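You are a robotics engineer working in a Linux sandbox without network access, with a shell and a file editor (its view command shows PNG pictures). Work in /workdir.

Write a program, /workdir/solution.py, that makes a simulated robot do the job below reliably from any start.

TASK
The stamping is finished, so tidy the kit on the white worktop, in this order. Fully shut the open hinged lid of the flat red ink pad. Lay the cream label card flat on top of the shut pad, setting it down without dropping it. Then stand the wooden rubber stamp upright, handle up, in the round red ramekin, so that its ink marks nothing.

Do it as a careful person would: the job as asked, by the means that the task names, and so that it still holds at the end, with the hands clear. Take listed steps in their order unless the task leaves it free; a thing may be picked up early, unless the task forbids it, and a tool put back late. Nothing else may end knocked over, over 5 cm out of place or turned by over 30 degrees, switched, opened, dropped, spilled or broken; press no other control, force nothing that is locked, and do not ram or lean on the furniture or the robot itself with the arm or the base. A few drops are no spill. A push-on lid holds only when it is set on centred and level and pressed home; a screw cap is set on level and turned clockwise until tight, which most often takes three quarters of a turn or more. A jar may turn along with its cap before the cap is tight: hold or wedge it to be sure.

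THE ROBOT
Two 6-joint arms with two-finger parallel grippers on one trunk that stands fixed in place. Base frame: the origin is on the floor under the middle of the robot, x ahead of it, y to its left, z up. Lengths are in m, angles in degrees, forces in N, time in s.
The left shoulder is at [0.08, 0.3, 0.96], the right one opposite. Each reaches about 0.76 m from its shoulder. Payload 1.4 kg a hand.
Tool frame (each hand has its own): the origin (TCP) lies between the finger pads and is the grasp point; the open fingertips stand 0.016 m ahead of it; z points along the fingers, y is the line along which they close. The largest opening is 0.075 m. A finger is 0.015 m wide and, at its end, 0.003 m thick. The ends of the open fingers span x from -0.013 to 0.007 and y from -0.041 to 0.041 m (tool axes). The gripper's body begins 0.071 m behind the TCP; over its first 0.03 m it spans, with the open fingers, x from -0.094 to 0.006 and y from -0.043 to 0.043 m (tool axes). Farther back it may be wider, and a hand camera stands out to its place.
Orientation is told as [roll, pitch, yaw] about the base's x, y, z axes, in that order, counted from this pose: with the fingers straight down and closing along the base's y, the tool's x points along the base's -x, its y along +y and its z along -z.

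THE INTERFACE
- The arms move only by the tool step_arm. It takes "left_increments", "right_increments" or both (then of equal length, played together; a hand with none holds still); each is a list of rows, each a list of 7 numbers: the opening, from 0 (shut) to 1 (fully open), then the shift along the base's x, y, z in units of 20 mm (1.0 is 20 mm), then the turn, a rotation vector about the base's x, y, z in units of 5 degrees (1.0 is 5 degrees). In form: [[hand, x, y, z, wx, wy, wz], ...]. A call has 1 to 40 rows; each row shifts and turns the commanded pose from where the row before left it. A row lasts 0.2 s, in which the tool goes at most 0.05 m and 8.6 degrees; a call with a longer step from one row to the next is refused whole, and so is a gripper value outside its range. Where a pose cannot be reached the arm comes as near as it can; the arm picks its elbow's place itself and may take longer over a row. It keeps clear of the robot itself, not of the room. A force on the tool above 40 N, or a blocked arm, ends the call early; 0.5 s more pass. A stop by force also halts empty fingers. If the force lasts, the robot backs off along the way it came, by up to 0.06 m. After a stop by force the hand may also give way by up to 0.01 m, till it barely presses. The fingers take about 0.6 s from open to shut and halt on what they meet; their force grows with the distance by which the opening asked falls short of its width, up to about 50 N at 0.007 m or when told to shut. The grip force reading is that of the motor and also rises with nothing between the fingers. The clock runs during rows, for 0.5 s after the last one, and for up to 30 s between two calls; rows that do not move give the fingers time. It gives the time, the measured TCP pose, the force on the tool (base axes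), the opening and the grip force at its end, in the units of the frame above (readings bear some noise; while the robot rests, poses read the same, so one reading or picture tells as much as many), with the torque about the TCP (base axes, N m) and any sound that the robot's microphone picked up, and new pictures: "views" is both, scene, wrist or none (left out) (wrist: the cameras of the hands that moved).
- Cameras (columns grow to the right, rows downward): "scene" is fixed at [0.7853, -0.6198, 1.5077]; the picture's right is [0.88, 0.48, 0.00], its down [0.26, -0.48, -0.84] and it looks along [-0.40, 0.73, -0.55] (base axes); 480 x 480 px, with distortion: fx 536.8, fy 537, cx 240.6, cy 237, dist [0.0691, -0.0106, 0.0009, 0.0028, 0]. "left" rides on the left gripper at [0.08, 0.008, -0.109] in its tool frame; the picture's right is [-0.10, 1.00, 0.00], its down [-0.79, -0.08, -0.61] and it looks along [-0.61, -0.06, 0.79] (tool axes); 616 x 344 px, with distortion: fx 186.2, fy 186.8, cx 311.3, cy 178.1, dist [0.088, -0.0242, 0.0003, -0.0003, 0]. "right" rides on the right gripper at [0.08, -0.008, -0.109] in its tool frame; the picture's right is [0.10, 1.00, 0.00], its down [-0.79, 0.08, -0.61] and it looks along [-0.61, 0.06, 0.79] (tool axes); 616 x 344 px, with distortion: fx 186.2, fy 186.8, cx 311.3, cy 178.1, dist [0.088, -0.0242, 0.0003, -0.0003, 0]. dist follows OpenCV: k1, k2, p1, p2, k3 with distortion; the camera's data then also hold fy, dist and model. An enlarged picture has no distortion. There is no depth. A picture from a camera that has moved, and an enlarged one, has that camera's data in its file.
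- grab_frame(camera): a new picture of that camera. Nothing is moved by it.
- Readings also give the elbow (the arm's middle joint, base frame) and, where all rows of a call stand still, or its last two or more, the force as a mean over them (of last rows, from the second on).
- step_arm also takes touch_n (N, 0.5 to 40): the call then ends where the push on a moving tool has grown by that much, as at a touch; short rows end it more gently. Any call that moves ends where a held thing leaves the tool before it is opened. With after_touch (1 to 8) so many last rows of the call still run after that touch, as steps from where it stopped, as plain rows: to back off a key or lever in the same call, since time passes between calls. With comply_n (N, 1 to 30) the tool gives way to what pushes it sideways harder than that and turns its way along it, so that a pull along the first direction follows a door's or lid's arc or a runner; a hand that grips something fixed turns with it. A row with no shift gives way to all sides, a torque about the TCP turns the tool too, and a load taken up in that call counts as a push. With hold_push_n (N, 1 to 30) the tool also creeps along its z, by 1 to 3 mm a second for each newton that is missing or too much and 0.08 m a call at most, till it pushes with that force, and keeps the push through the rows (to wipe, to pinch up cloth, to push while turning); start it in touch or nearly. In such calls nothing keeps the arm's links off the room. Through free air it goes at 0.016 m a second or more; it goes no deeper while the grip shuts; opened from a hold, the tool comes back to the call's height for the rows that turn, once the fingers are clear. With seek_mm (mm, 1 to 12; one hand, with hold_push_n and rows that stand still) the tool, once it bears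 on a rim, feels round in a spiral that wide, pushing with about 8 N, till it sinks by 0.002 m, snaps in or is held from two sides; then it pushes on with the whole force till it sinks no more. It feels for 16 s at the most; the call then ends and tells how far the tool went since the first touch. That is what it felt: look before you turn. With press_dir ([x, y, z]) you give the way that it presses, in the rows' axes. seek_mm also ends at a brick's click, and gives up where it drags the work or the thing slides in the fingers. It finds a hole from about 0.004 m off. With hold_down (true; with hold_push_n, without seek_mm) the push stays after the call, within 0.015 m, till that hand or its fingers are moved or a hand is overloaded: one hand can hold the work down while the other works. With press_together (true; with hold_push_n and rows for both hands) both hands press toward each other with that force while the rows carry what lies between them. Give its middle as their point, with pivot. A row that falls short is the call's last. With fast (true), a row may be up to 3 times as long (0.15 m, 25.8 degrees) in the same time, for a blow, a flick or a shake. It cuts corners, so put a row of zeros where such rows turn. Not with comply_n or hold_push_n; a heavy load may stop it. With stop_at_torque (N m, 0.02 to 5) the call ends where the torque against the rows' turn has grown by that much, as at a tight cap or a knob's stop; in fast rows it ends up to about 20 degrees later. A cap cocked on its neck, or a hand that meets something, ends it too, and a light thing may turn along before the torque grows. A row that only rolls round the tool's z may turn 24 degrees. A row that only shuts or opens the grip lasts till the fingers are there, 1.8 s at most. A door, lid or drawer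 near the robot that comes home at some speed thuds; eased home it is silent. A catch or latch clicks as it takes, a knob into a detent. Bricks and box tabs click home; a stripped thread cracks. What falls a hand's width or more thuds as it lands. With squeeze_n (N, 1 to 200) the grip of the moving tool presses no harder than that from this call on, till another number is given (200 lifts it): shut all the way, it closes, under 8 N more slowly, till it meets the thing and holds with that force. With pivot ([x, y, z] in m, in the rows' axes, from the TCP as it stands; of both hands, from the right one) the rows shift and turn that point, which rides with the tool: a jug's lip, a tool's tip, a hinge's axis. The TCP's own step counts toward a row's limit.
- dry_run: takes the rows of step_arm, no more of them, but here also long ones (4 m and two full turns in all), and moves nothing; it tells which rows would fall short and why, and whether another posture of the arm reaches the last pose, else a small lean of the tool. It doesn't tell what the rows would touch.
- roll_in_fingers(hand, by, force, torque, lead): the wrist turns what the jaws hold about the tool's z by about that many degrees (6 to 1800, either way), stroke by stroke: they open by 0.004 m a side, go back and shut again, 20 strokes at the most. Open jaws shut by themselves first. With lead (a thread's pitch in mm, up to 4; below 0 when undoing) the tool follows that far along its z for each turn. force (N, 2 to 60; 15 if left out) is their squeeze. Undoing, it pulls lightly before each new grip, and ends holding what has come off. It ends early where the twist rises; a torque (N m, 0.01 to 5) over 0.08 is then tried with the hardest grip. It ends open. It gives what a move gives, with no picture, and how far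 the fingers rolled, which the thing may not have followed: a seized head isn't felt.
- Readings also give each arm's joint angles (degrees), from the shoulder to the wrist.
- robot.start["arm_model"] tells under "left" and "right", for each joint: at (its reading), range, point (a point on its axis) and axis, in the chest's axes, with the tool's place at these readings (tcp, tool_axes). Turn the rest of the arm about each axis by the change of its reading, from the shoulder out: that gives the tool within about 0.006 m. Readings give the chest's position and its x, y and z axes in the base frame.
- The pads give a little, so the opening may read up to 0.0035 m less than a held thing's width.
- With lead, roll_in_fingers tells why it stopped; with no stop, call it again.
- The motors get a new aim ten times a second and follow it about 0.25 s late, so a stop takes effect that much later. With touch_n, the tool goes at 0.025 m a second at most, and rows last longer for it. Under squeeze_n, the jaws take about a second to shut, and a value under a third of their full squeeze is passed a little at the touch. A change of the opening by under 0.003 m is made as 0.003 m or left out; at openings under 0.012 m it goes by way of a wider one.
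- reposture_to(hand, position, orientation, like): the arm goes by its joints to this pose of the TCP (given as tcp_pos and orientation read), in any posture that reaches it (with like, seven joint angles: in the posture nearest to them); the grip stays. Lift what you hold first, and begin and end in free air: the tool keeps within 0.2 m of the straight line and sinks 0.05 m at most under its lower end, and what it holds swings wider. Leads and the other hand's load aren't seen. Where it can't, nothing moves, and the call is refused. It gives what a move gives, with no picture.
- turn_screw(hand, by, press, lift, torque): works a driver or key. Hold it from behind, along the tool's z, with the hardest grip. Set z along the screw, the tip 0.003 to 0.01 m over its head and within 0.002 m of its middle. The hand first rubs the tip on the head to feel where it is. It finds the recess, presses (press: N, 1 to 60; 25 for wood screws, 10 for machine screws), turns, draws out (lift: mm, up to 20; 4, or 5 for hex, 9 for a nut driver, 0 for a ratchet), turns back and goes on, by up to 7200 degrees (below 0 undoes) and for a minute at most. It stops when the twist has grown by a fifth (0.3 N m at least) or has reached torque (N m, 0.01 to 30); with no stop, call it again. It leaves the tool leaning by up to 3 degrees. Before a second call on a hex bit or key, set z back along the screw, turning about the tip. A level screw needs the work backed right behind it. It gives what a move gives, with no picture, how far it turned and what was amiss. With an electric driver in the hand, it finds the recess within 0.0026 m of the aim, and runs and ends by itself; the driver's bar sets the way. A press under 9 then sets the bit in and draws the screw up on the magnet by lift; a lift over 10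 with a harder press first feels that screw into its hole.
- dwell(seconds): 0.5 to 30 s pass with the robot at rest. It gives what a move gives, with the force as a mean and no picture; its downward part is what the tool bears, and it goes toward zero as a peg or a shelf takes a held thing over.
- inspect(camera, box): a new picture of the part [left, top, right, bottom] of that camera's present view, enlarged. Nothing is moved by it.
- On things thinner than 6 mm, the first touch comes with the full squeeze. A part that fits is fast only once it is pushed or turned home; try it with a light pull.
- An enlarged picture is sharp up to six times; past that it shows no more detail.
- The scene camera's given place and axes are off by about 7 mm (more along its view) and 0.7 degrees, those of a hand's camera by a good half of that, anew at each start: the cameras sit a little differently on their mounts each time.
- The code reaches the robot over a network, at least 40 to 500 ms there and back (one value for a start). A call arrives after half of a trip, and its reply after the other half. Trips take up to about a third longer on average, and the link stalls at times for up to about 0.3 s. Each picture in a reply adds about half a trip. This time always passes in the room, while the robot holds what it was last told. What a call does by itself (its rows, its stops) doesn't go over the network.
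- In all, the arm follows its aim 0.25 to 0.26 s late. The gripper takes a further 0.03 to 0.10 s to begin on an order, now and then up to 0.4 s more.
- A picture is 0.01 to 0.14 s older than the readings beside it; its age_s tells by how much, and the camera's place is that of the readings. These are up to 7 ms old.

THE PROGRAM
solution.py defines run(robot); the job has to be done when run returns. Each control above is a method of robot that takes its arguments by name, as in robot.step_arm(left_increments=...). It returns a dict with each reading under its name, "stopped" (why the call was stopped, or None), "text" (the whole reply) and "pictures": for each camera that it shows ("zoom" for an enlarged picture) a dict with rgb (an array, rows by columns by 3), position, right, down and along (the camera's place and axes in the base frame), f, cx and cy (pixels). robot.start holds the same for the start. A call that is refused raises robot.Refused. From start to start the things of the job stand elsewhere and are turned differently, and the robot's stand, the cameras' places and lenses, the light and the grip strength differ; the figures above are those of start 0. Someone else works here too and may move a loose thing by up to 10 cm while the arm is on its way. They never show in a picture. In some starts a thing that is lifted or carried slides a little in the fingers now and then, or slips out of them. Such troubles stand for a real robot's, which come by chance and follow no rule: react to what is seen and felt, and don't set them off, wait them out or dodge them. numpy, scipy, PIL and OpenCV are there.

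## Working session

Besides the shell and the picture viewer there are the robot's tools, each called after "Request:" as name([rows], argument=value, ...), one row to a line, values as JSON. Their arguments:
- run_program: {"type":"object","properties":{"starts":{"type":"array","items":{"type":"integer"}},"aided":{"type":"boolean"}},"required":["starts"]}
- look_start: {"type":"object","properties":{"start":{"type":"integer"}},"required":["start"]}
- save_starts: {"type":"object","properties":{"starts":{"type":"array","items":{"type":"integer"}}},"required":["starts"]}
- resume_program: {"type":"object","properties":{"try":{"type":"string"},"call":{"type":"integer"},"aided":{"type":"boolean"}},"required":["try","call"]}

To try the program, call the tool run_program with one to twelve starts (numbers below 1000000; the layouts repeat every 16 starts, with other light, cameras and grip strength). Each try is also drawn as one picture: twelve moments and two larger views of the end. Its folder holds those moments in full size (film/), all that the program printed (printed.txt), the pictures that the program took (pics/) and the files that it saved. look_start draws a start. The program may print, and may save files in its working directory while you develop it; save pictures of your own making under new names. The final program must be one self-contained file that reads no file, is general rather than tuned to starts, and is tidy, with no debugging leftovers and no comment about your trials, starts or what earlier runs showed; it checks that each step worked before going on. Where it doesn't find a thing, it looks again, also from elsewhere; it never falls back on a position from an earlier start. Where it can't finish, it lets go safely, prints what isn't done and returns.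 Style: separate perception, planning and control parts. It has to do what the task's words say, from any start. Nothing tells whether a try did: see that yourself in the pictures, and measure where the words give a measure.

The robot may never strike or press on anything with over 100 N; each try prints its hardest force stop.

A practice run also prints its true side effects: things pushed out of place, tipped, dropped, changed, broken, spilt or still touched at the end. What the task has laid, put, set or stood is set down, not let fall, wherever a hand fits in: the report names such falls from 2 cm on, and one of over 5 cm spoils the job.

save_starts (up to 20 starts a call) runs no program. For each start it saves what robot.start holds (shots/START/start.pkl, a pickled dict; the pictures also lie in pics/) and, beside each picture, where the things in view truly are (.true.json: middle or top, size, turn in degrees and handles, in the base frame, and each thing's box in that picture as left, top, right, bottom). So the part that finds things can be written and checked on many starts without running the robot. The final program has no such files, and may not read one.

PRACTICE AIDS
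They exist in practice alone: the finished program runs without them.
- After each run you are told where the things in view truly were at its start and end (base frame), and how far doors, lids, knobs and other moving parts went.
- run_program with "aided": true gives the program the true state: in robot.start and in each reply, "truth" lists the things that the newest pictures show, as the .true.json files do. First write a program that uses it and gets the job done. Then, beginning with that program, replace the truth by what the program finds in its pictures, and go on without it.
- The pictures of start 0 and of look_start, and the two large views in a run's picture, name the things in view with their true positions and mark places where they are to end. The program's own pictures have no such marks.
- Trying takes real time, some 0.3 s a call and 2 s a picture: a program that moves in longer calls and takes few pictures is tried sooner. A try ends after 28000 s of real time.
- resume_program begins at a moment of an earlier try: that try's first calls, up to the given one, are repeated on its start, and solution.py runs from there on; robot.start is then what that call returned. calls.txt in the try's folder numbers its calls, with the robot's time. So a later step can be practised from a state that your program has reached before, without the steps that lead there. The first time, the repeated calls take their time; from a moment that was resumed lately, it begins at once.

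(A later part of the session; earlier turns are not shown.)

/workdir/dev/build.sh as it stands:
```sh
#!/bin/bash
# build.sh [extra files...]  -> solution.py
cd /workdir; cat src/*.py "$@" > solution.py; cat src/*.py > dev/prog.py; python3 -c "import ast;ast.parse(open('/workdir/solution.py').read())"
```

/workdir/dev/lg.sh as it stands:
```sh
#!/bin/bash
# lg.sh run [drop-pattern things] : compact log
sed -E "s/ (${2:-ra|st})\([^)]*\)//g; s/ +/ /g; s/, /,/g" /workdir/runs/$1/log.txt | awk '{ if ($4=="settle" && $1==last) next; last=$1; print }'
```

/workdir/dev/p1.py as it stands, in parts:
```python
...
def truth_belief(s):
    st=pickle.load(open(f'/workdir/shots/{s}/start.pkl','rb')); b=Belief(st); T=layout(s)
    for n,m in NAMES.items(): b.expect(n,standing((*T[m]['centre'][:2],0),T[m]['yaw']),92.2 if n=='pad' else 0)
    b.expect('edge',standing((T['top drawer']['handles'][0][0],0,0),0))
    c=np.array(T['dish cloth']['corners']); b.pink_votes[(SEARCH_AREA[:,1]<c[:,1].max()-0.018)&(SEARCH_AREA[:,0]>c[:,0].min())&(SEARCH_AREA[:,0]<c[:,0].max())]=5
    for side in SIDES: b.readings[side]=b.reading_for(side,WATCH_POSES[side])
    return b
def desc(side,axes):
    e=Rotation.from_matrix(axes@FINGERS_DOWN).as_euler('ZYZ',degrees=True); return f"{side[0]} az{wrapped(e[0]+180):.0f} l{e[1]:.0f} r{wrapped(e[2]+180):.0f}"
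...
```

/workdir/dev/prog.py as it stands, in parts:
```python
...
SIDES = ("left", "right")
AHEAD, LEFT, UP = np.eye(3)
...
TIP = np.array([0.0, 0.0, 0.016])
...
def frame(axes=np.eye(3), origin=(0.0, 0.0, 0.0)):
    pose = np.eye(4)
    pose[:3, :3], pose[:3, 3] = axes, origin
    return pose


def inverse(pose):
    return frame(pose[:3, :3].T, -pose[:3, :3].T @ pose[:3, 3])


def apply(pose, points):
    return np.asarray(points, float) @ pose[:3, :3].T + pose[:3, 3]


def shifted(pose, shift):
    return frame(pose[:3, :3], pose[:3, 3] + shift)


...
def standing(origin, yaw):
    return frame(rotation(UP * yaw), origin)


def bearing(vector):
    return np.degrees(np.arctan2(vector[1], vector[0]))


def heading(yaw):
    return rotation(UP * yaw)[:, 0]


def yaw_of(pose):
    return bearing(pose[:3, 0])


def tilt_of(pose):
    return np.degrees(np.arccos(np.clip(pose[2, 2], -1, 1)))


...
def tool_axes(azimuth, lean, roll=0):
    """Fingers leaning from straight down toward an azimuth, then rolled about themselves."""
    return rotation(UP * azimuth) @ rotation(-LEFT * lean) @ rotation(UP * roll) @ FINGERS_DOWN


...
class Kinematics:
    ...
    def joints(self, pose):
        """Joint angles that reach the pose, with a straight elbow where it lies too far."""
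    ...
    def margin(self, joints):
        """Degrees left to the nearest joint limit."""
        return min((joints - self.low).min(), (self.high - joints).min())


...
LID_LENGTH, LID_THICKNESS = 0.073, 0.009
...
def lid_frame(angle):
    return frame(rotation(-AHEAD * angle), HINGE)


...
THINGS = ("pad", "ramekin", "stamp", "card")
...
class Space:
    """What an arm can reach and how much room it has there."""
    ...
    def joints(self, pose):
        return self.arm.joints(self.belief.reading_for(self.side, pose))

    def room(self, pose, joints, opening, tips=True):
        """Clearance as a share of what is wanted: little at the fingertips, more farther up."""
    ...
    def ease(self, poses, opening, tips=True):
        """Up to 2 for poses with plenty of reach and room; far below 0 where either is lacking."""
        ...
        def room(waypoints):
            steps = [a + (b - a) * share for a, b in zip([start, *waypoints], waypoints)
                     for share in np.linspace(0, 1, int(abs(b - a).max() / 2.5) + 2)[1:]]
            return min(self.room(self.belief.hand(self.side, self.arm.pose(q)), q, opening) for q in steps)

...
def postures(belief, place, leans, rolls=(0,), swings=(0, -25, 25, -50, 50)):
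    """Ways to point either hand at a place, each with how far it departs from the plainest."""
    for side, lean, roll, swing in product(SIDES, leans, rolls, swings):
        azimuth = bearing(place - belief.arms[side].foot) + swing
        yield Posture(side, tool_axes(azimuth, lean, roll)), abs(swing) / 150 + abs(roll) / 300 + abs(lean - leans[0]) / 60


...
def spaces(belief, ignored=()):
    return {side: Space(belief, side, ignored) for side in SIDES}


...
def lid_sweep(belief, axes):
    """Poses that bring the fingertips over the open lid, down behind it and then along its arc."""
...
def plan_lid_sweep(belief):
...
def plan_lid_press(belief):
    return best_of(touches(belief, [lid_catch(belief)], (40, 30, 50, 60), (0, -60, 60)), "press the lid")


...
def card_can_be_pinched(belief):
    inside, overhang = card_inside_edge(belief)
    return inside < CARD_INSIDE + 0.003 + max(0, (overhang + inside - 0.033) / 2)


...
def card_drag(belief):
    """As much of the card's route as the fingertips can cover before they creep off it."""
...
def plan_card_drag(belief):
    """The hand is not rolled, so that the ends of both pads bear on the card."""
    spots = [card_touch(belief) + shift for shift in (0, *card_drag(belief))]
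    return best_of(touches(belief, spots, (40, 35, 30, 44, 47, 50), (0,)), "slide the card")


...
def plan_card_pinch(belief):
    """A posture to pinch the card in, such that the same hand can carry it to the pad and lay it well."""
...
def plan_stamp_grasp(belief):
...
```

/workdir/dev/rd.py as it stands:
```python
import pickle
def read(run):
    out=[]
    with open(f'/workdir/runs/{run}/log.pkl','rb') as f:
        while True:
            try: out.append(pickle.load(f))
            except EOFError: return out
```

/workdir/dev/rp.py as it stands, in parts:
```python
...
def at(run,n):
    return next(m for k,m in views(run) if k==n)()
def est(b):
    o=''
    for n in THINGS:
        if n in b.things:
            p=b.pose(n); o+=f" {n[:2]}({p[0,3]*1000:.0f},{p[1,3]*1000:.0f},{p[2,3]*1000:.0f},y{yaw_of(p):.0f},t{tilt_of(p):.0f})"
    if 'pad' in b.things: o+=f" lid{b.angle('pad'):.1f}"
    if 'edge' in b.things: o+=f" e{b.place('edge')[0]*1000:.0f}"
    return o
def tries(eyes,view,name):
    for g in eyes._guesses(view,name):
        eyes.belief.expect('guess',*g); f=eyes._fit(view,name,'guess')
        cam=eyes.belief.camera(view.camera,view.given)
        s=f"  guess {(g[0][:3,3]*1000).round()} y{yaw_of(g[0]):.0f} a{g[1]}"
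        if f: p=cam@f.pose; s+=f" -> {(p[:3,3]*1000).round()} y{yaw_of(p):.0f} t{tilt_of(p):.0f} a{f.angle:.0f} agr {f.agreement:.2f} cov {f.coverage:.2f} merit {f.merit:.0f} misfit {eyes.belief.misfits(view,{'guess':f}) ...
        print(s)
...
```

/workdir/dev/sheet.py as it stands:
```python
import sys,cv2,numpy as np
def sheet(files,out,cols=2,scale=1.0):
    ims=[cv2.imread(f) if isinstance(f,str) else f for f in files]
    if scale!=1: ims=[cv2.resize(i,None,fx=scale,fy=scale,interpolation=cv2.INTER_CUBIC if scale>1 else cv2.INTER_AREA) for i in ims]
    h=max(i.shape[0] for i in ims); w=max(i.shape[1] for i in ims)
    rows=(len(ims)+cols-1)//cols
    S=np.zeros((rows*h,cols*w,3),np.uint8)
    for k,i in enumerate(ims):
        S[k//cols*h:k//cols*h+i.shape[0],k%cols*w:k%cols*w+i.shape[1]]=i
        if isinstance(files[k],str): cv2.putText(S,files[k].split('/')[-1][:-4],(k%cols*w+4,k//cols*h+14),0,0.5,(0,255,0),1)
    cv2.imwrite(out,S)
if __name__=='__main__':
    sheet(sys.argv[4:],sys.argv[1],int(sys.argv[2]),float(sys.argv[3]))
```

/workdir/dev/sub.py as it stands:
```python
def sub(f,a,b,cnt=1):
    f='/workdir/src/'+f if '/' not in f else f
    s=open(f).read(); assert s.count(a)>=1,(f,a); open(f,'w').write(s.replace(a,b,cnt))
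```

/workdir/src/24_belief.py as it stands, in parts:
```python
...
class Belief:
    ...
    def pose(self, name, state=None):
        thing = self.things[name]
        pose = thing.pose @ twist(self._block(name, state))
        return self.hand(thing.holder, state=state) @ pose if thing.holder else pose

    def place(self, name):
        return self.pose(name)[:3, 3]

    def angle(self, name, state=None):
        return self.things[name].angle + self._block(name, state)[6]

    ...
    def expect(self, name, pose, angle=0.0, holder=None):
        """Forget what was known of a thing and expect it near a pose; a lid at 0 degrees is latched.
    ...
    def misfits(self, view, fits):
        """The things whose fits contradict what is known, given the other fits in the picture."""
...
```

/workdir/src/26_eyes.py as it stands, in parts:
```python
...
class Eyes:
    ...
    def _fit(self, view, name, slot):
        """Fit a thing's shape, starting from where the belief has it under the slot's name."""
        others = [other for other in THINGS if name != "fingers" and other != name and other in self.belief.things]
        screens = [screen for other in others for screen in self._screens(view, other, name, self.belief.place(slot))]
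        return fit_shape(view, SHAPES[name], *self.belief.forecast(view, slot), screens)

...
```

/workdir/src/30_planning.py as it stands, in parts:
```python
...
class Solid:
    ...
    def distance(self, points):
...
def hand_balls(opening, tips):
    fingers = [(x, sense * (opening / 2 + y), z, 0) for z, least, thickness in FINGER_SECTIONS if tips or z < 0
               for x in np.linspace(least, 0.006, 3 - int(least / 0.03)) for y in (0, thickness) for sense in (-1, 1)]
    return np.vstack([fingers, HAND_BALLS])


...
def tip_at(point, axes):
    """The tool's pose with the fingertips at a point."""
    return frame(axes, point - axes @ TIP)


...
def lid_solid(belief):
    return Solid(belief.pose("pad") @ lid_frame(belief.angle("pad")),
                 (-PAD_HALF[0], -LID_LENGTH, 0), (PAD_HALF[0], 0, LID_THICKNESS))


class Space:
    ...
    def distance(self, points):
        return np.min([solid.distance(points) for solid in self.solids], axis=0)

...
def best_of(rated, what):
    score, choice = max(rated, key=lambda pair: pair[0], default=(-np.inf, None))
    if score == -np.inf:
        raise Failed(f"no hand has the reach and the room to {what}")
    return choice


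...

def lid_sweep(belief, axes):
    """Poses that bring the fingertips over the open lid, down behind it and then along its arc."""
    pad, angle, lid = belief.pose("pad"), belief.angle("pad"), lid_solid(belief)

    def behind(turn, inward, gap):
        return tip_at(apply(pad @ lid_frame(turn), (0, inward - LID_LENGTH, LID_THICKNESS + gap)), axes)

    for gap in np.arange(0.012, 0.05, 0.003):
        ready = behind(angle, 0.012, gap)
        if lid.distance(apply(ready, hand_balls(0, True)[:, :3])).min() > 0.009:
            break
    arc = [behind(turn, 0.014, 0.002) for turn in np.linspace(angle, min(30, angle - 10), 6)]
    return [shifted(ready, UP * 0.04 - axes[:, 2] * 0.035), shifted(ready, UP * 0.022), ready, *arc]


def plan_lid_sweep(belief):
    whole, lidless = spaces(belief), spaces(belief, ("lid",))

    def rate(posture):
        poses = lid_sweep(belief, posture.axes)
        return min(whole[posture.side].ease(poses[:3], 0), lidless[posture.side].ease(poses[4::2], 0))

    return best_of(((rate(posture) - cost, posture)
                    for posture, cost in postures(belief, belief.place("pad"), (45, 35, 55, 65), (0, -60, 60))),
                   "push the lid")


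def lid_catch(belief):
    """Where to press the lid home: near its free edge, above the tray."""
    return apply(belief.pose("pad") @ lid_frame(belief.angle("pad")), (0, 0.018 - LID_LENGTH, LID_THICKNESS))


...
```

```bash
cd /workdir/dev; cat rp.py; ./lg.sh 019_start213 'ra|st|ca' | cut -c1-200 | sed -n 18,60p
```

```text
# replay helper: views(run) yields (call number, View, sought, eyes restored to the logged belief before that view)
from vis import *
from rd import read
def views(run):
    L=read(run); n=0; pic=None
    for k,kw,rep in L:
        if k=='start': start=rep; continue
        if k!='before':
            n+=1
            if k=='grab_frame': pic=rep['pictures'][kw['camera']]
            if k=='inspect': pic=rep['pictures']['zoom']
            continue
        def make(kw=kw,rep=rep,pic=pic):
            eyes=Eyes(Fake(start)); b=eyes.belief
            b.state,b.covariance,b.slots,b.readings=rep['state'].copy(),rep['cov'].copy(),dict(rep['slots']),dict(rep['readings'])
            b.things={m:Thing(t['pose'],t['angle'],t['holder']) for m,t in rep['things'].items()}
            return eyes,View(kw['camera'],pic),kw['sought']
        yield n,make
def at(run,n):
    return next(m for k,m in views(run) if k==n)()
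def est(b):
    o=''
    for n in THINGS:
        if n in b.things:
            p=b.pose(n); o+=f" {n[:2]}({p[0,3]*1000:.0f},{p[1,3]*1000:.0f},{p[2,3]*1000:.0f},y{yaw_of(p):.0f},t{tilt_of(p):.0f})"
    if 'pad' in b.things: o+=f" lid{b.angle('pad'):.1f}"
    if 'edge' in b.things: o+=f" e{b.place('edge')[0]*1000:.0f}"
    return o
def tries(eyes,view,name):
    for g in eyes._guesses(view,name):
        eyes.belief.expect('guess',*g); f=eyes._fit(view,name,'guess')
        cam=eyes.belief.camera(view.camera,view.given)
        s=f"  guess {(g[0][:3,3]*1000).round()} y{yaw_of(g[0]):.0f} a{g[1]}"
        if f: p=cam@f.pose; s+=f" -> {(p[:3,3]*1000).round()} y{yaw_of(p):.0f} t{tilt_of(p):.0f} a{f.angle:.0f} agr {f.agreement:.2f} cov {f.coverage:.2f} merit {f.merit:.0f} misfit {eyes.belief.misfits(view,{'guess':f})}"
        print(s)
def picture(eyes,view,name,slot='guess',zoom=5,f=None):
    "fit + per point status crop; green agree, yellow hidden, blue not found, magenta found elsewhere"
    f=f or eyes._fit(view,name,slot); sh=SHAPES[name]
    l=sh.outline(view,f.pose,f.angle); sc=view.pixels_per_mm(apply(f.pose,l.points))
    shift,found=view.edges(sh,l,int(max(3,2*sc))); hid=view.hides(sh,l); ok=found&(abs(shift)<2.5*np.hypot(.4,.35*sc)+.3)
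    lo=np.clip(l.pixels.min(0)-15,0,None).astype(int); hi=np.minimum(l.pixels.max(0)+15,view.size).astype(int)
    zoom=min(zoom,500/(hi-lo).max())
    ims=[]
    for im in (view.rgb[...,::-1],cv2.cvtColor((view.colours[sh.colour]*255).clip(0,255).astype(np.uint8),cv2.COLOR_GRAY2BGR)):
        im=cv2.resize(im[lo[1]:hi[1],lo[0]:hi[0]],None,fx=zoom,fy=zoom,interpolation=cv2.INTER_CUBIC)
        for u,o,h,fo in zip((l.pixels-lo+.5)*zoom-.5,ok,hid,found):
            cv2.circle(im,(int(u[0]),int(u[1])),2,(0,200,0) if o else (0,255,255) if h else (255,0,255) if fo else (255,0,0),-1)
        ims.append(im)
    return ims
 v020 ri saw prsce want prsce moved E pa(524,171,0,y-143,t0) lid91.8 e375
 21 43s r travel tip[310,-195,261] err[-0.6,-0.6,2.0] w74.9 T pa(526,176,0,y-142,t0) lid92.2
 22 46s l travel tip[530,197,161] err[-1.5,-0.3,1.0] w74.9 T pa(526,176,0,y-142,t0) lid92.2
 v023 le saw p-sc- want prsce moved E pa(523,171,0,y-143,t0) lid91.8 e374
== tip_lid 23
 v024 sc saw prsc- want moved E pa(523,171,0,y-143,t0) lid91.7 e374
 v025 ri saw prsc- want moved E pa(524,171,0,y-143,t0) lid91.7 e374
 26 51s l grip tip[533,197,160] err[-0.2,-1.3,-0.6] w0.0 T pa(526,176,0,y-142,t0) lid92.2
 27 52s l travel tip[548,110,130] err[-1.3,-1.3,-2.9] w0.0 T pa(526,176,0,y-142,t0) lid92.2
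 v028 sc saw p-sc- want p moved E pa(524,171,0,y-143,t0) lid91.8 e375
 29 55s l glide tip[575,106,92] err[1.1,-0.3,1.4] w0.0 T pa(526,176,0,y-142,t0) lid92.2
 v030 sc saw p--c- want p moved E pa(524,171,0,y-143,t0) lid91.7 e375
 31 57s l glide tip[574,106,66] err[0.2,-0.3,-3.1] w0.0 T pa(526,176,0,y-142,t0) lid92.2
 v032 sc saw p-sc- want p moved E pa(524,171,0,y-143,t0) lid91.7 e375
 33 63s l brush tip[517,180,44] err[-0.7,0.9,-3.9] w0.0 T pa(526,175,0,y-142,t0) lid3.6
 34 64s l glide tip[517,179,82] err[-0.3,-0.0,-1.3] w0.0 T pa(526,175,0,y-142,t0) lid3.6
 v035 le saw p-sc- want p moved E pa(524,171,-0,y-143,t0) lid4.3 e375
== press_lid 35
 v036 sc saw p-sc- want moved E pa(524,172,0,y-143,t0) lid3.9 e375
 v037 ri saw prsc- want moved E pa(525,171,0,y-143,t0) lid3.7 e375
 38 67s l travel tip[518,184,79] err[0.7,-0.8,3.1] w0.0 T pa(526,175,0,y-142,t0) lid3.6
 v039 le saw p-sc- want p moved E pa(524,172,-0,y-143,t0) lid3.9 e375
 40 70s l glide tip[516,186,27] err[-0.2,0.0,-4.3] w0.0 T pa(527,175,0,y-143,t0) lid3.6
 42 72s l settle tip[515,185,30] err[-1.2,-0.4,-1.1] w0.0 T pa(527,175,0,y-143,t0) lid3.6
 v043 le saw p-sc- want p moved E pa(524,172,-0,y-143,t0) lid3.9 e375
 44 74s l press tip[514,186,24] err[-1.8,-0.2,-0.8] w0.0 T pa(529,175,0,y-143,t0) lid2.9
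 45 76s l press tip[514,186,23] err[-2.1,0.1,-2.0] w0.0 T pa(529,175,0,y-143,t0) lid2.3
 !! 46 click None
 46 77s l press tip[513,186,20] err[-2.9,0.5,-4.9] w0.0 T pa(529,175,0,y-143,t0) lid-0.0
 47 80s l glide tip[513,186,72] err[0.3,-0.5,1.8] w0.0 T pa(529,174,0,y-142,t0) lid0.0
 v048 le saw p-sc- want p moved E pa(528,172,-0,y-143,t0) lid-1.2 e375
== drag_card 48
 v049 sc saw p-sc- want moved E pa(527,172,-0,y-143,t0) lid-0.0 e375
 v050 ri saw prsc- want moved E pa(527,171,-0,y-143,t0) lid0.0 e375
 51 84s l travel tip[564,40,55] err[-1.7,-1.4,-0.2] w0.0 T pa(530,173,0,y-142,t0) lid0.0
 v052 le saw ---c- want c moved E pa(527,172,-0,y-143,t0) lid0.0 e374
 53 86s l glide tip[564,43,7] err[-1.1,0.5,-3.1] w0.0 T pa(530,173,0,y-142,t0) lid0.0
 54 87s l settle tip[567,41,11] err[1.8,-0.8,0.3] w0.0 T pa(530,173,0,y-142,t0) lid0.0
 55 89s l press tip[564,43,5] err[-1.4,0.2,-0.1] w0.0 T pa(531,172,0,y-142,t0) lid-0.0
 v056 le saw ---c- want c moved E pa(526,172,-0,y-143,t0) lid0.0 e374
 59 96s l slide tip[426,44,7] err[3.0,4.0,0.6] w0.0 T pa(532,170,0,y-142,t0) lid0.0
 60 98s l glide tip[426,44,60] err[-0.0,0.1,3.2] w0.0 T pa(533,170,0,y-142,t0) lid0.0
 v061 le saw p--c- want c moved E pa(525,171,-0,y-142,t0) lid0.0 e373
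```

```bash
cd /workdir/dev; export OMP_NUM_THREADS=1 OPENBLAS_NUM_THREADS=1; python3 - <<'E'
from rp import *
e,v,s=at('019_start208',9)
print(est(e.belief))
for n in ('pad','ramekin','card','stamp'):
    f=e._fit(v,n,n); print(n, f and (round(f.agreement,2),round(f.coverage,2),f.support,round(f.angle,1)), f and e.belief.misfits(v,{n:f}))
for n in ('pad','card'):
    print(n); tries(e,v,n)
E
python3 sheet.py /tmp/s.png 1 2 ../runs/019_start208/v009.jpg; sed -n 1,12p ../runs/019_start208/log.txt | grep ' v0' | cut -c1-250
```

```text
 pa(660,89,0,y157,t0) ra(628,289,-0,y1,t0) st(428,255,0,y29,t0) ca(426,66,0,y127,t0) lid92.2 e380
pad None None
ramekin None None
card (np.float64(0.16), np.float64(0.14), np.int64(5), np.float64(0.0)) []
stamp None None
pad
  guess [608.  48.   0.] y-132 a2 -> [614.  44.   2.] y-129 t8 a1 agr 0.65 cov 0.65 merit 8 misfit []
  guess [552. 228.   0.] y-120 a2 -> [557. 231.  -5.] y-123 t1 a9 agr 0.71 cov 0.57 merit 6 misfit []
  guess [560. 224.   0.] y-132 a2 -> [558. 229.  -5.] y-127 t0 a16 agr 0.82 cov 0.70 merit 9 misfit []
  guess [644.  44.   0.] y156 a2 -> [636.  44. -17.] y152 t3 a21 agr 0.58 cov 0.58 merit 7 misfit []
card
  guess [628. 368.   0.] y48 a0
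  guess [656. 376.   0.] y-156 a0
  guess [604. 276.   0.] y-168 a0 -> [611. 291. -11.] y-172 t6 a0 agr 0.82 cov 0.74 merit 9 misfit []
  guess [376. 388.   0.] y168 a0 -> [376. 389.   1.] y172 t0 a0 agr 1.00 cov 0.43 merit 13 misfit []
  v007 sc saw prsce want prsce moved  E pa(654,92,-0,y157,t0) ra(624,294,-0,y-0,t0) st(422,260,0,y29,t0) ca(419,70,0,y126,t0) lid91.4 e373
  v008 le saw prs-- want prsce moved  E pa(660,89,0,y157,t0) ra(628,289,-0,y1,t0) st(428,255,0,y29,t0) ca(426,66,0,y127,t0) lid92.2 e380
  v009 ri saw prsc- want prsce moved cp E pa(641,300,0,y-129,t0) ra(627,282,-0,y1,t0) st(426,248,-0,y29,t0) ca(705,368,0,y-179,t0) lid17.5 e378
  v011 le saw --sc- want prsce moved cp E pa(641,301,0,y-129,t0) ra(627,283,-0,y1,t0) st(427,249,-0,y29,t0) ca(424,57,0,y127,t0) lid17.6 e379
  v013 le saw --sce want prsce moved cp E pa(645,302,0,y-129,t0) ra(631,285,-0,y1,t0) st(430,250,0,y29,t0) ca(429,59,-0,y127,t0) lid17.8 e382
```

View /tmp/s.png

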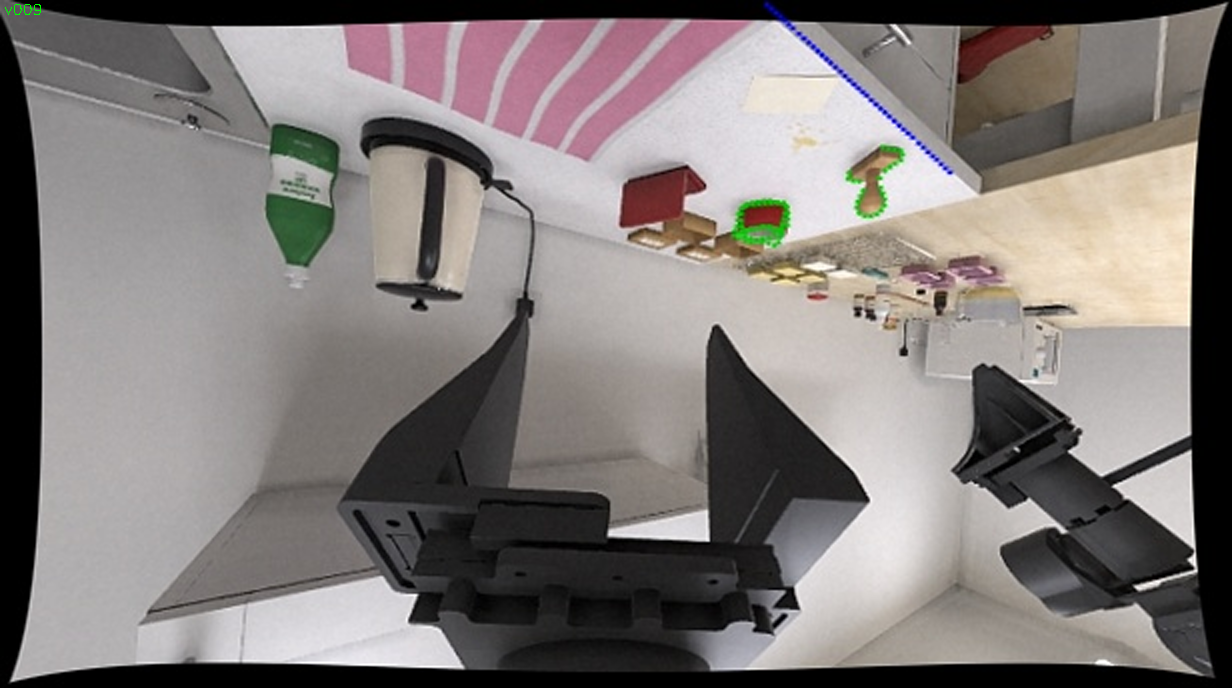

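```bash
cd /workdir/dev; export OMP_NUM_THREADS=1 OPENBLAS_NUM_THREADS=1; cat p1.py | head -50; python3 - <<'E'
from rp import *
e,v,s=at('019_start214',22); b=e.belief
print(est(b))
whole,lidless=spaces(b),spaces(b,('lid',))
R=[]
for p,c in postures(b,b.place('pad'),(45,35,55,65,75),(0,-60,60,-90,90)):
    ps=lid_sweep(b,p.axes); sp=whole[p.side]
    m=[sp.arm.margin(sp.joints(q)) for q in ps]
    r=[(whole if i<3 else lidless)[p.side].room(q,sp.joints(q),0) for i,q in enumerate(ps)]
    if min(m)>-3: R.append((min(m),p.side,round(tilt_of(frame(-p.axes))),round(c,2),np.round(m).astype(int).tolist(),np.round(r,1).tolist()))
for r in sorted(R,reverse=True)[:25]: print(r[1:])
E
```

```text
from vis import *
def truth_belief(s):
    st=pickle.load(open(f'/workdir/shots/{s}/start.pkl','rb')); b=Belief(st); T=layout(s)
    for n,m in NAMES.items(): b.expect(n,standing((*T[m]['centre'][:2],0),T[m]['yaw']),92.2 if n=='pad' else 0)
    b.expect('edge',standing((T['top drawer']['handles'][0][0],0,0),0))
    c=np.array(T['dish cloth']['corners']); b.pink_votes[(SEARCH_AREA[:,1]<c[:,1].max()-0.018)&(SEARCH_AREA[:,0]>c[:,0].min())&(SEARCH_AREA[:,0]<c[:,0].max())]=5
    for side in SIDES: b.readings[side]=b.reading_for(side,WATCH_POSES[side])
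    return b
def desc(side,axes):
    e=Rotation.from_matrix(axes@FINGERS_DOWN).as_euler('ZYZ',degrees=True); return f"{side[0]} az{wrapped(e[0]+180):.0f} l{e[1]:.0f} r{wrapped(e[2]+180):.0f}"
if __name__=='__main__':
  b=truth_belief(0)
  for side,p in [*WATCH_POSES.items(),*LOOKOUTS]:
    sp=Space(b,side); q=sp.joints(p); print(side,q.round(0),round(sp.arm.margin(q)),'cam',(p@b.mounts[side])[:3,3].round(2),(p@b.mounts[side])[:3,2].round(2))
  for s in range(16):
    b=truth_belief(s); t=time.time(); o=f'{s:2d}'
    try:
        p=plan_lid_sweep(b); 
        b.expect('pad',b.pose('pad'),0); p=plan_touch(b,[lid_catch(b)],'press')
        r=plan_card_route(b)
        c=b.place('card'); p=plan_touch(b,[c]+[c+x for x in r],'drag'); o+=' '+desc(p.side,p.axes)
        b.expect('card',shifted(b.pose('card'),r[-1]+AHEAD*.002)); p=plan_card_pinch(b)
        pin,grip,depth=card_pinch(b,p.axes); sc,lay,way=best_put(Space(b,p.side),'card',grip,card_drawn_in(b,pin))
        o+=f' | {desc(p.side,p.axes)} > {desc(p.side,lay[:3,:3])} {sc:.1f} h{way[1][2,3]*1000:.0f} d{depth*1000:.0f} o{card_lay(lay[:3,:3],grip,lid_top(b))[2]*1000:.0f} ask{wrapped(yaw_of(lay@grip)-yaw_of(b.pose("pad")),180):.0f}'
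        p=plan_stamp_grasp(b); g=stamp_grasp(b,p.axes); sc,lay,way=best_put(Space(b,p.side,('stamp',)),'stamp',inverse(g)@b.pose('stamp'),g); o+=f' | {desc(p.side,p.axes)} > {desc(p.side,lay[:3,:3])} {sc:.1f} h{way[1][2,3]*1000:.0f}'
    except Failed as e: o+=' FAIL '+str(e)
    print(o,f'{time.time()-t:.1f}s')
 pa(613,104,-0,y-110,t0) ra(634,277,0,y9,t0) st(498,281,-0,y70,t0) ca(543,-45,-0,y96,t0) lid92.1 e376
('left', 75, 0.7, [58, 50, 52, 58, 58, 58, 59, 57, 54], [2.8, -0.2, -0.4, 1.7, 1.8, 1.5, 1.2, 0.8, 0.5])
('left', 75, 0.7, [58, 48, 51, 60, 60, 60, 60, 59, 56], [3.1, -0.2, -0.4, 1.7, 1.7, 1.6, 1.4, 1.3, 0.9])
('left', 75, 0.87, [48, 49, 49, 49, 49, 49, 49, 49, 49], [1.8, -0.2, -0.3, -0.2, -0.1, -0.0, 0.2, 0.4, 0.7])
('left', 75, 0.87, [50, 48, 50, 50, 50, 50, 50, 50, 50], [3.6, -0.2, -0.3, 1.7, 1.8, 1.7, 1.5, 1.3, 0.9])
('left', 75, 0.5, [53, 44, 47, 65, 69, 68, 66, 64, 61], [2.0, 0.7, -0.1, 0.1, 0.1, 0.1, -0.1, -0.4, -0.7])
('left', 65, 0.7, [42, 36, 40, 44, 44, 44, 44, 44, 44], [3.0, 0.7, -0.4, 0.8, 0.9, 0.9, 0.9, 0.9, 0.9])
('left', 65, 0.53, [43, 35, 39, 58, 59, 59, 59, 59, 59], [3.7, 0.7, -0.3, 2.3, 2.0, 1.6, 1.3, 1.0, 0.9])
('left', 75, 0.67, [43, 34, 38, 57, 58, 58, 57, 57, 57], [1.6, 0.5, -0.4, 0.1, 0.1, 0.1, -0.1, -0.4, -0.7])
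('left', 65, 0.7, [39, 33, 37, 46, 46, 46, 46, 46, 46], [4.2, 0.7, -0.4, 2.7, 2.8, 2.7, 2.5, 2.3, 1.9])
('left', 65, 0.53, [41, 32, 37, 56, 61, 61, 61, 61, 61], [4.2, 0.7, -0.3, 2.6, 2.5, 2.3, 2.1, 1.9, 1.7])
('left', 75, 0.97, [39, 32, 35, 38, 38, 39, 39, 39, 39], [2.8, -0.3, -0.2, 1.8, 1.9, 1.8, 1.7, 1.5, 1.2])
('left', 75, 0.67, [41, 32, 36, 55, 55, 55, 55, 54, 54], [2.0, 0.5, -0.4, 0.1, 0.1, 0.1, -0.1, -0.4, -0.7])
('left', 65, 0.63, [31, 31, 31, 31, 32, 32, 32, 32, 32], [3.4, 0.7, -0.3, 1.9, 1.7, 1.6, 1.4, 1.2, 1.0])
('left', 75, 0.8, [30, 30, 30, 31, 31, 31, 31, 31, 31], [2.3, -0.3, -0.4, 1.2, 1.1, 0.9, 0.8, 0.8, 0.7])
('left', 75, 0.97, [40, 30, 33, 41, 41, 41, 41, 42, 42], [2.1, -0.3, -0.3, 0.3, 0.4, 0.2, -0.2, -0.6, -1.0])
('left', 65, 0.63, [29, 29, 29, 29, 29, 30, 30, 30, 30], [4.2, 0.7, -0.3, 2.8, 2.8, 2.4, 2.0, 1.6, 1.2])
('left', 75, 0.8, [28, 28, 28, 29, 29, 29, 29, 29, 29], [3.5, -0.3, -0.4, 1.8, 1.9, 1.8, 1.3, 0.9, 0.6])
('left', 75, 1.03, [30, 27, 31, 32, 31, 31, 31, 31, 30], [2.1, -0.1, -0.4, -0.1, -0.1, -0.2, -0.3, -0.6, -1.0])
('left', 75, 0.87, [37, 27, 31, 50, 50, 50, 49, 49, 49], [3.0, -0.3, -0.4, 1.7, 1.8, 1.7, 1.5, 1.3, 0.9])
('left', 75, 0.87, [36, 26, 30, 52, 52, 52, 52, 51, 51], [2.8, -0.2, -0.3, 1.2, 1.1, 0.8, 0.5, 0.1, -0.3])
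('left', 55, 0.47, [30, 25, 30, 30, 30, 30, 30, 31, 31], [4.4, 1.6, -0.3, 3.6, 3.7, 3.3, 2.9, 2.4, 2.0])
('right', 75, 0.8, [24, 24, 24, 25, 26, 26, 26, 27, 27], [2.6, -0.1, -0.6, 2.0, 2.1, 2.2, 2.2, 2.0, 1.6])
('left', 65, 0.33, [33, 23, 29, 51, 55, 60, 65, 69, 74], [3.4, 1.7, 0.2, 1.2, 1.2, 1.2, 1.0, 0.7, 0.4])
('left', 75, 1.03, [24, 22, 27, 30, 30, 30, 29, 29, 29], [2.5, 0.0, -0.3, 1.7, 1.8, 1.7, 1.5, 1.3, 0.9])
('right', 75, 0.97, [24, 25, 25, 24, 23, 23, 22, 22, 22], [2.6, -0.1, -0.0, 1.9, 2.1, 2.2, 2.3, 2.0, 1.6])
```

```bash
cd /workdir/dev; export OMP_NUM_THREADS=1 OPENBLAS_NUM_THREADS=1; python3 - <<'E'
from rp import *
e,v,s=at('019_start214',22); b=e.belief
whole,lidless=spaces(b),spaces(b,('lid',))
for side in SIDES:
  for lean in (35,45,50,55,60,65):
    for roll in (0,-60,60,90):
      for swing in (0,-25,25,-50,50):
        ax=tool_axes(bearing(b.place('pad')-b.arms[side].foot)+swing,lean,roll)
        ps=lid_sweep(b,ax); sp=whole[side]
        m=[sp.arm.margin(sp.joints(q)) for q in ps]
        r=[(whole if i<3 else lidless)[side].room(q,sp.joints(q),0) for i,q in enumerate(ps)]
        if min(m)>0 and min(r)>-0.05: print(side,lean,roll,swing,np.round(m[:4]).astype(int).tolist(),np.round(r,1).tolist(),(apply(ps[2],TIP)*1000).round())
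E
ls ../runs | grep -E 'start(6|102|22)$'; grep -A12 '== tip_lid' ../runs/*_start102/log.txt | sed -E "s/ (ra|st|ca)\([^)]*\)//g" | cut -c1-150 | head -20
```

```text
left 60 0 0 [16, 3, 14, 42] [4.0, 2.3, 0.6, 1.7, 1.8, 1.7, 1.6, 1.3, 0.9] [702.  72.  68.]
left 65 0 0 [33, 23, 29, 51] [3.4, 1.7, 0.2, 1.2, 1.2, 1.2, 1.0, 0.7, 0.4] [702.  72.  68.]
left 65 0 -25 [18, 7, 16, 43] [2.3, 1.6, 0.1, 1.2, 1.2, 1.2, 0.9, 0.6, 0.4] [702.  72.  68.]
left 65 0 25 [14, 1, 12, 41] [3.3, 1.6, 0.1, 1.2, 1.2, 1.2, 1.0, 0.7, 0.4] [702.  72.  68.]
006_start6
014_start102
017_start102
../runs/014_start102/log.txt:== tip_lid 20
../runs/014_start102/log.txt-  v021 sc saw pr-c- want  moved  E pa(615,105,-0,y-110,t0) lid92.6 e378
../runs/014_start102/log.txt-  v022 le saw prsc- want  moved  E pa(615,103,-0,y-110,t0) lid92.3 e378
../runs/014_start102/log.txt-    23    49s r travel tip[310, -192, 262] err[-0.6, 0.9, 2.4] w75.0 T pa(613,106,0,y-109,t0) lid92.2
../runs/014_start102/log.txt-    24    53s l travel tip[662, 88, 126] err[-1.7, 2.5, 3.7] w0.0 T pa(613,106,0,y-109,t0) lid92.2
../runs/014_start102/log.txt-  v025 le saw p--c- want p moved  E pa(618,101,-0,y-110,t0) lid92.2 e380
../runs/014_start102/log.txt-    26    55s l glide tip[688, 74, 86] err[-0.3, -1.4, -0.6] w0.0 T pa(613,106,0,y-109,t0) lid92.2
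../runs/014_start102/log.txt-  v027 le saw p--c- want p moved  E pa(617,102,-0,y-110,t0) lid92.2 e380
../runs/014_start102/log.txt-    28    62s l brush tip[608, 106, 41] err[0.0, 0.6, -7.0] w0.0 T pa(613,107,0,y-109,t0) lid3.6
../runs/014_start102/log.txt-    29    63s l glide tip[610, 104, 78] err[2.2, -0.8, 0.0] w0.0 T pa(613,107,0,y-109,t0) lid3.6
../runs/014_start102/log.txt-  v030 le saw p--c- want p moved  E pa(618,100,-0,y-110,t0) lid2.8 e380
../runs/014_start102/log.txt-== press_lid 30
../runs/014_start102/log.txt-  v031 sc saw p--c- want  moved  E pa(617,101,-0,y-110,t0) lid3.6 e380
```

```bash
cd /workdir/dev; cat > mc.py <<'E'
# planner Monte Carlo: mc.py step count spread(mm) [seed]
import sys
from p1 import *
def sample_belief(s,rng,spread):
    b=truth_belief(s)
    for side in SIDES:
        for k in ('joints','tool'):
            sl=b.slots[side+' '+k]; b.state[sl]=rng.normal(size=len(sl))*np.sqrt(np.diag(b.covariance)[sl])*.8
    e=b.place('edge')[0]+rng.normal()*.003; b.expect('edge',standing((e,0,0),0))
    R={'pad':.066,'card':.05,'stamp':.035,'ramekin':.046}
    for n in THINGS:
        p0=b.pose(n); big=spread and n in('pad','card') and rng.random()<.6
        for _ in range(100):
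            d=heading(rng.uniform(0,360))*rng.uniform(.05,.1) if big else np.r_[rng.normal(size=2)*.003,0]
            p=standing(p0[:3,3]+d,yaw_of(p0)+rng.normal()*1.5)
            if not big or (e+.06<p[0,3]<min(e+.28,.665) and p[1,3]>-.05 and all(np.linalg.norm(p[:3,3]-b.place(m))>R[n]+R[m] for m in THINGS if m!=n)): break
        else: p=p0
        b.expect(n,p,92.2 if n=='pad' else 0)
    return b
def stage(b,what):
    if what=='lid':
        p=plan_lid_sweep(b); ps=lid_sweep(b,p.axes); t=apply(inverse(b.pose('pad')@lid_frame(b.angle('pad'))),apply(ps[2],TIP))
        return f"{desc(p.side,p.axes)} along{t[0]*1000:.0f} gap{(t[2]-LID_THICKNESS)*1000:.0f} ease{Space(b,p.side).ease(ps[:3],0):.1f}"
    b.expect('pad',b.pose('pad'),0)
    if what=='press': p=plan_lid_press(b); return desc(p.side,p.axes)
    if what=='card':
        o=''
        for k in range(8):
            if card_can_be_pinched(b): break
            p=plan_card_drag(b); b.expect('card',shifted(b.pose('card'),card_drag(b)[-1])); o+=p.side[0]
        p=plan_card_pinch(b); return o+' '+desc(p.side,p.axes)
    if what=='stamp': p=plan_stamp_grasp(b); return desc(p.side,p.axes)
if __name__=='__main__':
    what,count,spread=sys.argv[1],int(sys.argv[2]),int(sys.argv[3]); rng=np.random.default_rng(int(sys.argv[4]) if len(sys.argv)>4 and sys.argv[4].isdigit() else 0); bad=0; t0=time.time()
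    for i in range(count):
        b=sample_belief(i%48,rng,spread); d=est_=' '.join(f"{n[:2]}({b.place(n)[0]*1000:.0f},{b.place(n)[1]*1000:.0f},y{yaw_of(b.pose(n)):.0f})" for n in THINGS)+f" e{b.place('edge')[0]*1000:.0f}"
        try:
            r=stage(b,what)
            if '-v' in sys.argv: print(i,i%16,d.split()[0],r)
        except Failed as e: bad+=1; print(i,i%16,d,'FAIL',str(e)[-22:])
    print(what,'failed',bad,'of',count,f'{(time.time()-t0)/count:.1f}s each')
E
export OMP_NUM_THREADS=1 OPENBLAS_NUM_THREADS=1
(python3 mc.py lid 96 0; python3 mc.py lid 96 1; python3 mc.py press 96 1; python3 mc.py stamp 48 0) > /tmp/a.txt 2>&1 & (python3 mc.py card 48 0; python3 mc.py card 96 1) > /tmp/b.txt 2>&1; wait; cat /tmp/a.txt /tmp/b.txt
```

```text
6 6 pa(612,103,y-110) ra(632,282,y-80) st(494,279,y-110) ca(552,-41,y96) e378 FAIL e room to push the lid
22 6 pa(614,107,y-109) ra(634,281,y-80) st(495,279,y-110) ca(538,-46,y99) e382 FAIL e room to push the lid
38 6 pa(615,105,y-109) ra(632,284,y-78) st(492,285,y-109) ca(543,-47,y97) e378 FAIL e room to push the lid
54 6 pa(611,108,y-110) ra(634,282,y-76) st(495,280,y-111) ca(542,-43,y96) e381 FAIL e room to push the lid
86 6 pa(618,107,y-111) ra(632,284,y-80) st(496,290,y-109) ca(539,-45,y97) e377 FAIL e room to push the lid
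lid failed 5 of 96 0.5s each
6 6 pa(615,108,y-115) ra(633,280,y-79) st(493,283,y-108) ca(450,-35,y96) e382 FAIL e room to push the lid
38 6 pa(639,159,y-110) ra(634,281,y-78) st(499,287,y-108) ca(525,18,y98) e381 FAIL e room to push the lid
87 7 pa(589,-44,y-88) ra(619,326,y31) st(479,327,y156) ca(482,92,y-2) e384 FAIL e room to push the lid
lid failed 3 of 96 0.5s each
press failed 0 of 96 0.2s each
stamp failed 0 of 48 0.7s each
card failed 0 of 48 2.7s each
card failed 0 of 96 2.9s each
```

```bash
cd /workdir/dev; export OMP_NUM_THREADS=1 OPENBLAS_NUM_THREADS=1; python3 mc.py lid 16 0 -v > /tmp/old.txt; python3 - <<'E'
from sub import sub
s=open('/workdir/src/30_planning.py').read()
a=s.index('def lid_sweep('); b=s.index('def lid_catch(')
new='''def lid_sweep(belief, axes):
    """Poses that bring the fingertips over the open lid, down behind it and then along its arc.

    They go behind its middle, or round one of its ends if the hand then fits in much closer.
    """
    pad, angle, lid = belief.pose("pad"), belief.angle("pad"), lid_solid(belief)

    def behind(turn, along, gap):
        return tip_at(apply(pad @ lid_frame(turn), (along, 0.013 - LID_LENGTH, LID_THICKNESS + gap)), axes)

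    spots = product((0, -0.038, 0.038), np.arange(0.012, 0.05, 0.003))
    for along, gap in sorted(spots, key=lambda spot: 0.4 * abs(spot[0]) + spot[1]):
        ready = behind(angle, along, gap)
        if lid.distance(apply(ready, hand_balls(0, True)[:, :3])).min() > 0.009:
            break
    arc = [behind(turn, along, 0.002) for turn in np.linspace(angle, min(30, angle - 10), 6)]
    return [shifted(ready, UP * 0.04 - axes[:, 2] * 0.035), shifted(ready, UP * 0.022), ready, *arc]


def plan_lid_sweep(belief):
    whole, lidless = spaces(belief), spaces(belief, ("lid",))

    def rate(posture):
        poses = lid_sweep(belief, posture.axes)
        return min(whole[posture.side].ease(poses[:3], 0), lidless[posture.side].ease(poses[4::2], 0))

    choices = postures(belief, belief.place("pad"), (45, 35, 55, 62, 70), (0, -60, 60))
    return best_of(((rate(posture) - cost, posture) for posture, cost in choices), "push the lid")


'''
open('/workdir/src/30_planning.py','w').write(s[:a]+new+s[b:])
E
./build.sh dev/hook.py; python3 mc.py lid 16 0 -v > /tmp/new.txt; paste /tmp/old.txt /tmp/new.txt | cut -c1-170; (python3 mc.py lid 96 0 > /tmp/a.txt &  python3 mc.py lid 192 1 > /tmp/b.txt; wait); cat /tmp/a.txt /tmp/b.txt
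```

```text
0 0 pa(656,88,y157) l az-20 l55 r0 along0 gap24 ease1.9	0 0 pa(656,88,y157) l az-20 l55 r0 along0 gap24 ease1.9
1 1 pa(606,64,y91) l az-23 l45 r0 along0 gap15 ease2.0	1 1 pa(606,64,y91) l az-23 l45 r0 along-0 gap15 ease2.0
2 2 pa(414,145,y109) l az-24 l45 r0 along-0 gap15 ease2.0	2 2 pa(414,145,y109) l az-24 l45 r0 along-0 gap15 ease2.0
3 3 pa(491,115,y105) l az-23 l45 r0 along-0 gap15 ease2.0	3 3 pa(491,115,y105) l az-23 l45 r0 along0 gap15 ease2.0
4 4 pa(637,16,y84) l az-26 l55 r0 along0 gap15 ease2.0	4 4 pa(637,16,y84) l az-26 l55 r0 along0 gap15 ease2.0
5 5 pa(524,178,y-143) l az-15 l45 r0 along0 gap39 ease2.0	5 5 pa(524,178,y-143) l az-15 l45 r0 along0 gap39 ease2.0
6 6 pa(612,103,y-110) ra(632,282,y-80) st(494,279,y-110) ca(552,-41,y96) e378 FAIL e room to push the lid	6 6 pa(612,103,y-110) r az36 l70 r-60 along38 gap33 ease2.0
7 7 pa(548,29,y-87) l az-29 l55 r0 along0 gap48 ease1.9	7 7 pa(548,29,y-87) l az-29 l55 r60 along-38 gap42 ease2.0
8 8 pa(587,334,y-13) l az4 l45 r0 along-0 gap24 ease2.0	8 8 pa(587,334,y-13) l az4 l45 r0 along-0 gap30 ease2.0
9 9 pa(527,128,y172) l az5 l45 r0 along0 gap15 ease2.0	9 9 pa(527,128,y172) l az5 l45 r0 along0 gap15 ease2.0
10 10 pa(611,146,y-8) l az-16 l45 r-60 along0 gap30 ease2.0	10 10 pa(611,146,y-8) l az-16 l45 r-60 along0 gap33 ease2.0
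11 11 pa(423,118,y-106) l az-27 l45 r0 along0 gap36 ease2.0	11 11 pa(423,118,y-106) l az-27 l45 r0 along-0 gap39 ease2.0
12 12 pa(596,-42,y-159) r az26 l55 r0 along0 gap21 ease2.0	12 12 pa(596,-42,y-159) r az26 l55 r0 along0 gap24 ease2.0
13 13 pa(424,204,y-6) l az-15 l45 r0 along0 gap15 ease2.0	13 13 pa(424,204,y-6) l az-15 l45 r0 along0 gap15 ease2.0
14 14 pa(608,68,y178) r az34 l55 r0 along0 gap15 ease2.0	14 14 pa(608,68,y178) r az34 l55 r0 along-0 gap15 ease2.0
15 15 pa(572,125,y51) l az-19 l45 r0 along0 gap15 ease2.0	15 15 pa(572,125,y51) l az-19 l45 r0 along0 gap15 ease2.0
lid failed 1 of 16 0.6s each	lid failed 0 of 16 0.8s each
lid failed 0 of 96 0.8s each
lid failed 0 of 192 0.8s each
```

```bash
cd /workdir/dev; export OMP_NUM_THREADS=1 OPENBLAS_NUM_THREADS=1; cat ev.py; time python3 ev.py 019 -q -t 2>&1 | tail -20
```

```text
# replay all logged views of runs through the current perception; job-level expect() events are taken from the log
from rp import *
import multiprocessing as mp, glob, os
def replay(run,verbose=False,save=None):
    L=read(run); n=0; T={}; out=[]; stats=[]; held=[]; false=0; lastT={}; miss=0; want=0; t0=time.time()
    for i,(k,kw,rep) in enumerate(L):
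        if k=='start': eyes=Eyes(Fake(rep)); b=eyes.belief; T={t['name']:t for t in rep.get('truth',[])}; continue
        if k!='before':
            n+=1
            for t in rep.get('truth',[]): T[t['name']]=t
            if k=='step_arm':
                for s in SIDES: b.moved_to(s,read_pose(rep,s))
                if kw.get('squeeze_n')==30: b.hand_over('stamp','left' if 'left_increments' in kw else 'right')
            if k=='grab_frame': pic=rep['pictures'][kw['camera']]; eyes.cameras[kw['camera']]=pic
            if k=='inspect':
                pic=rep['pictures']['zoom']
                if i+1>=len(L) or L[i+1][0]!='before':
                    eyes._enlarged=lambda *a,v=View(kw['camera'],pic):v; eyes.measure_fingers(kw['camera'])
            continue
        old=Belief(L[0][2]); old.state,old.covariance,old.slots,old.readings=rep['state'],rep['cov'],rep['slots'],rep['readings']; old.things={m:Thing(t['pose'],t['angle'],t['holder']) for m,t in rep['things'].items()}
        for m in THINGS:
            if m in old.things:
                s=old.slots[m]; th=old.things[m]
                if not old.state[s].any() or th.holder!=b.holder(m):
                    if th.holder and b.holder(m)==th.holder: m=='card' and b.unsettle(m)
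                    elif th.holder: b.expect(m,b.hand(th.holder)@th.pose,th.angle,th.holder)
                    else: b.expect(m,th.pose,th.angle)
        v=View(kw['camera'],pic); eyes.moved.clear(); seen=eyes.study(v,[m for m in kw['sought'] if m not in kw.get('vouched',())],kw.get('doubted',() if kw['sought'] else THINGS))
        if save and n in save: cv2.imwrite(f'/workdir/pics/e_{run}_{n}.png',draw(eyes,v,seen=seen))
        line=f"v{n:03d} {v.camera[:2]} saw {''.join(m[0] if m in seen else '-' for m in (*THINGS,'edge'))} want {''.join(m[0] for m in kw['sought'])} mv {''.join(m[0] for m in eyes.moved)}"; bad=False
        if len(kw['sought'])<5: want+=len(kw['sought']); miss+=len(set(kw['sought'])-seen)
        for m in THINGS:
            if m in b.things and NAMES[m] in T:
                t=T[NAMES[m]]; e=(b.place(m)[:2]-t['centre'][:2]-np.median([b.place(o)[:2]-T[NAMES[o]]['centre'][:2] for o in THINGS if o in b.things and NAMES[o] in T],axis=0))*1000
                line+=f" {m[:2]}({e[0]:.0f},{e[1]:.0f})"
                if m in eyes.moved and n>14 and m in lastT and np.linalg.norm(np.subtract(t['centre'],lastT[m]))<.004: false+=1; bad=True
                if m in seen: lastT[m]=t['centre']
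                if b.holder(m): held.append(np.hypot(*(e-(b.pose(m)[:2,2]*-39 if m=='stamp' else 0))))
                if m in seen and n>12:
                    stats.append(np.hypot(*e)); bad|=np.hypot(*e)>6
        if 'pad' in b.things: line+=f" lid{b.angle('pad'):.0f}"
        if verbose or bad and '-b' in sys.argv: out.append('   '+line)
    return f"{run}: mean err {np.mean(stats):.1f} p90 {np.percentile(stats,90):.1f} held {np.mean(held):.1f}/{np.max(held):.0f} false {false} missed {miss}/{want} {time.time()-t0:.0f}s\n"+'\n'.join(out)
if __name__=='__main__':
    a=[x for x in sys.argv[1:] if x[0]!='-']; runs=sorted(os.path.basename(d) for p in a for d in glob.glob(f'/workdir/runs/{p}*'))
    save=[int(x[2:]) for x in sys.argv if x.startswith('-s')]
    cv2.setNumThreads(1)
    with mp.Pool(2) as P:
        R=P.starmap(replay,[(r,'-v' in sys.argv,save) for r in runs])
        import re
        if '-t' not in sys.argv:
            for r in R: print(r.split('\n')[0] if '-q' in sys.argv else r)
        X=np.array([[float(x) for x in re.findall(r'[0-9.]+',r.split('\n')[0].split(':')[1].replace('p90',''))] for r in R])
        print('ALL err %.2f p90 %.2f held %.2f max %.1f false %.1f missed %.1f/%.0f'%tuple(X.mean(0)[:7]))
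    return _wrapreduction(a, np.maximum, 'max', axis, None, out,
                          keepdims=keepdims, initial=initial, where=where)
    return ufunc.reduce(obj, axis, dtype, out, **passkwargs)
           ~~~~~~~~~~~~^^^^^^^^^^^^^^^^^^^^^^^^^^^^^^^^^^^^^
ValueError: zero-size array to reduction operation maximum which has no identity
"""

The above exception was the direct cause of the following exception:

Traceback (most recent call last):
  File "/workdir/dev/ev.py", line 49, in <module>
    R=P.starmap(replay,[(r,'-v' in sys.argv,save) for r in runs])
ValueError: zero-size array to reduction operation maximum which has no identity
real	2m1.257s
user	3m40.090s
sys	0m0.894s
```

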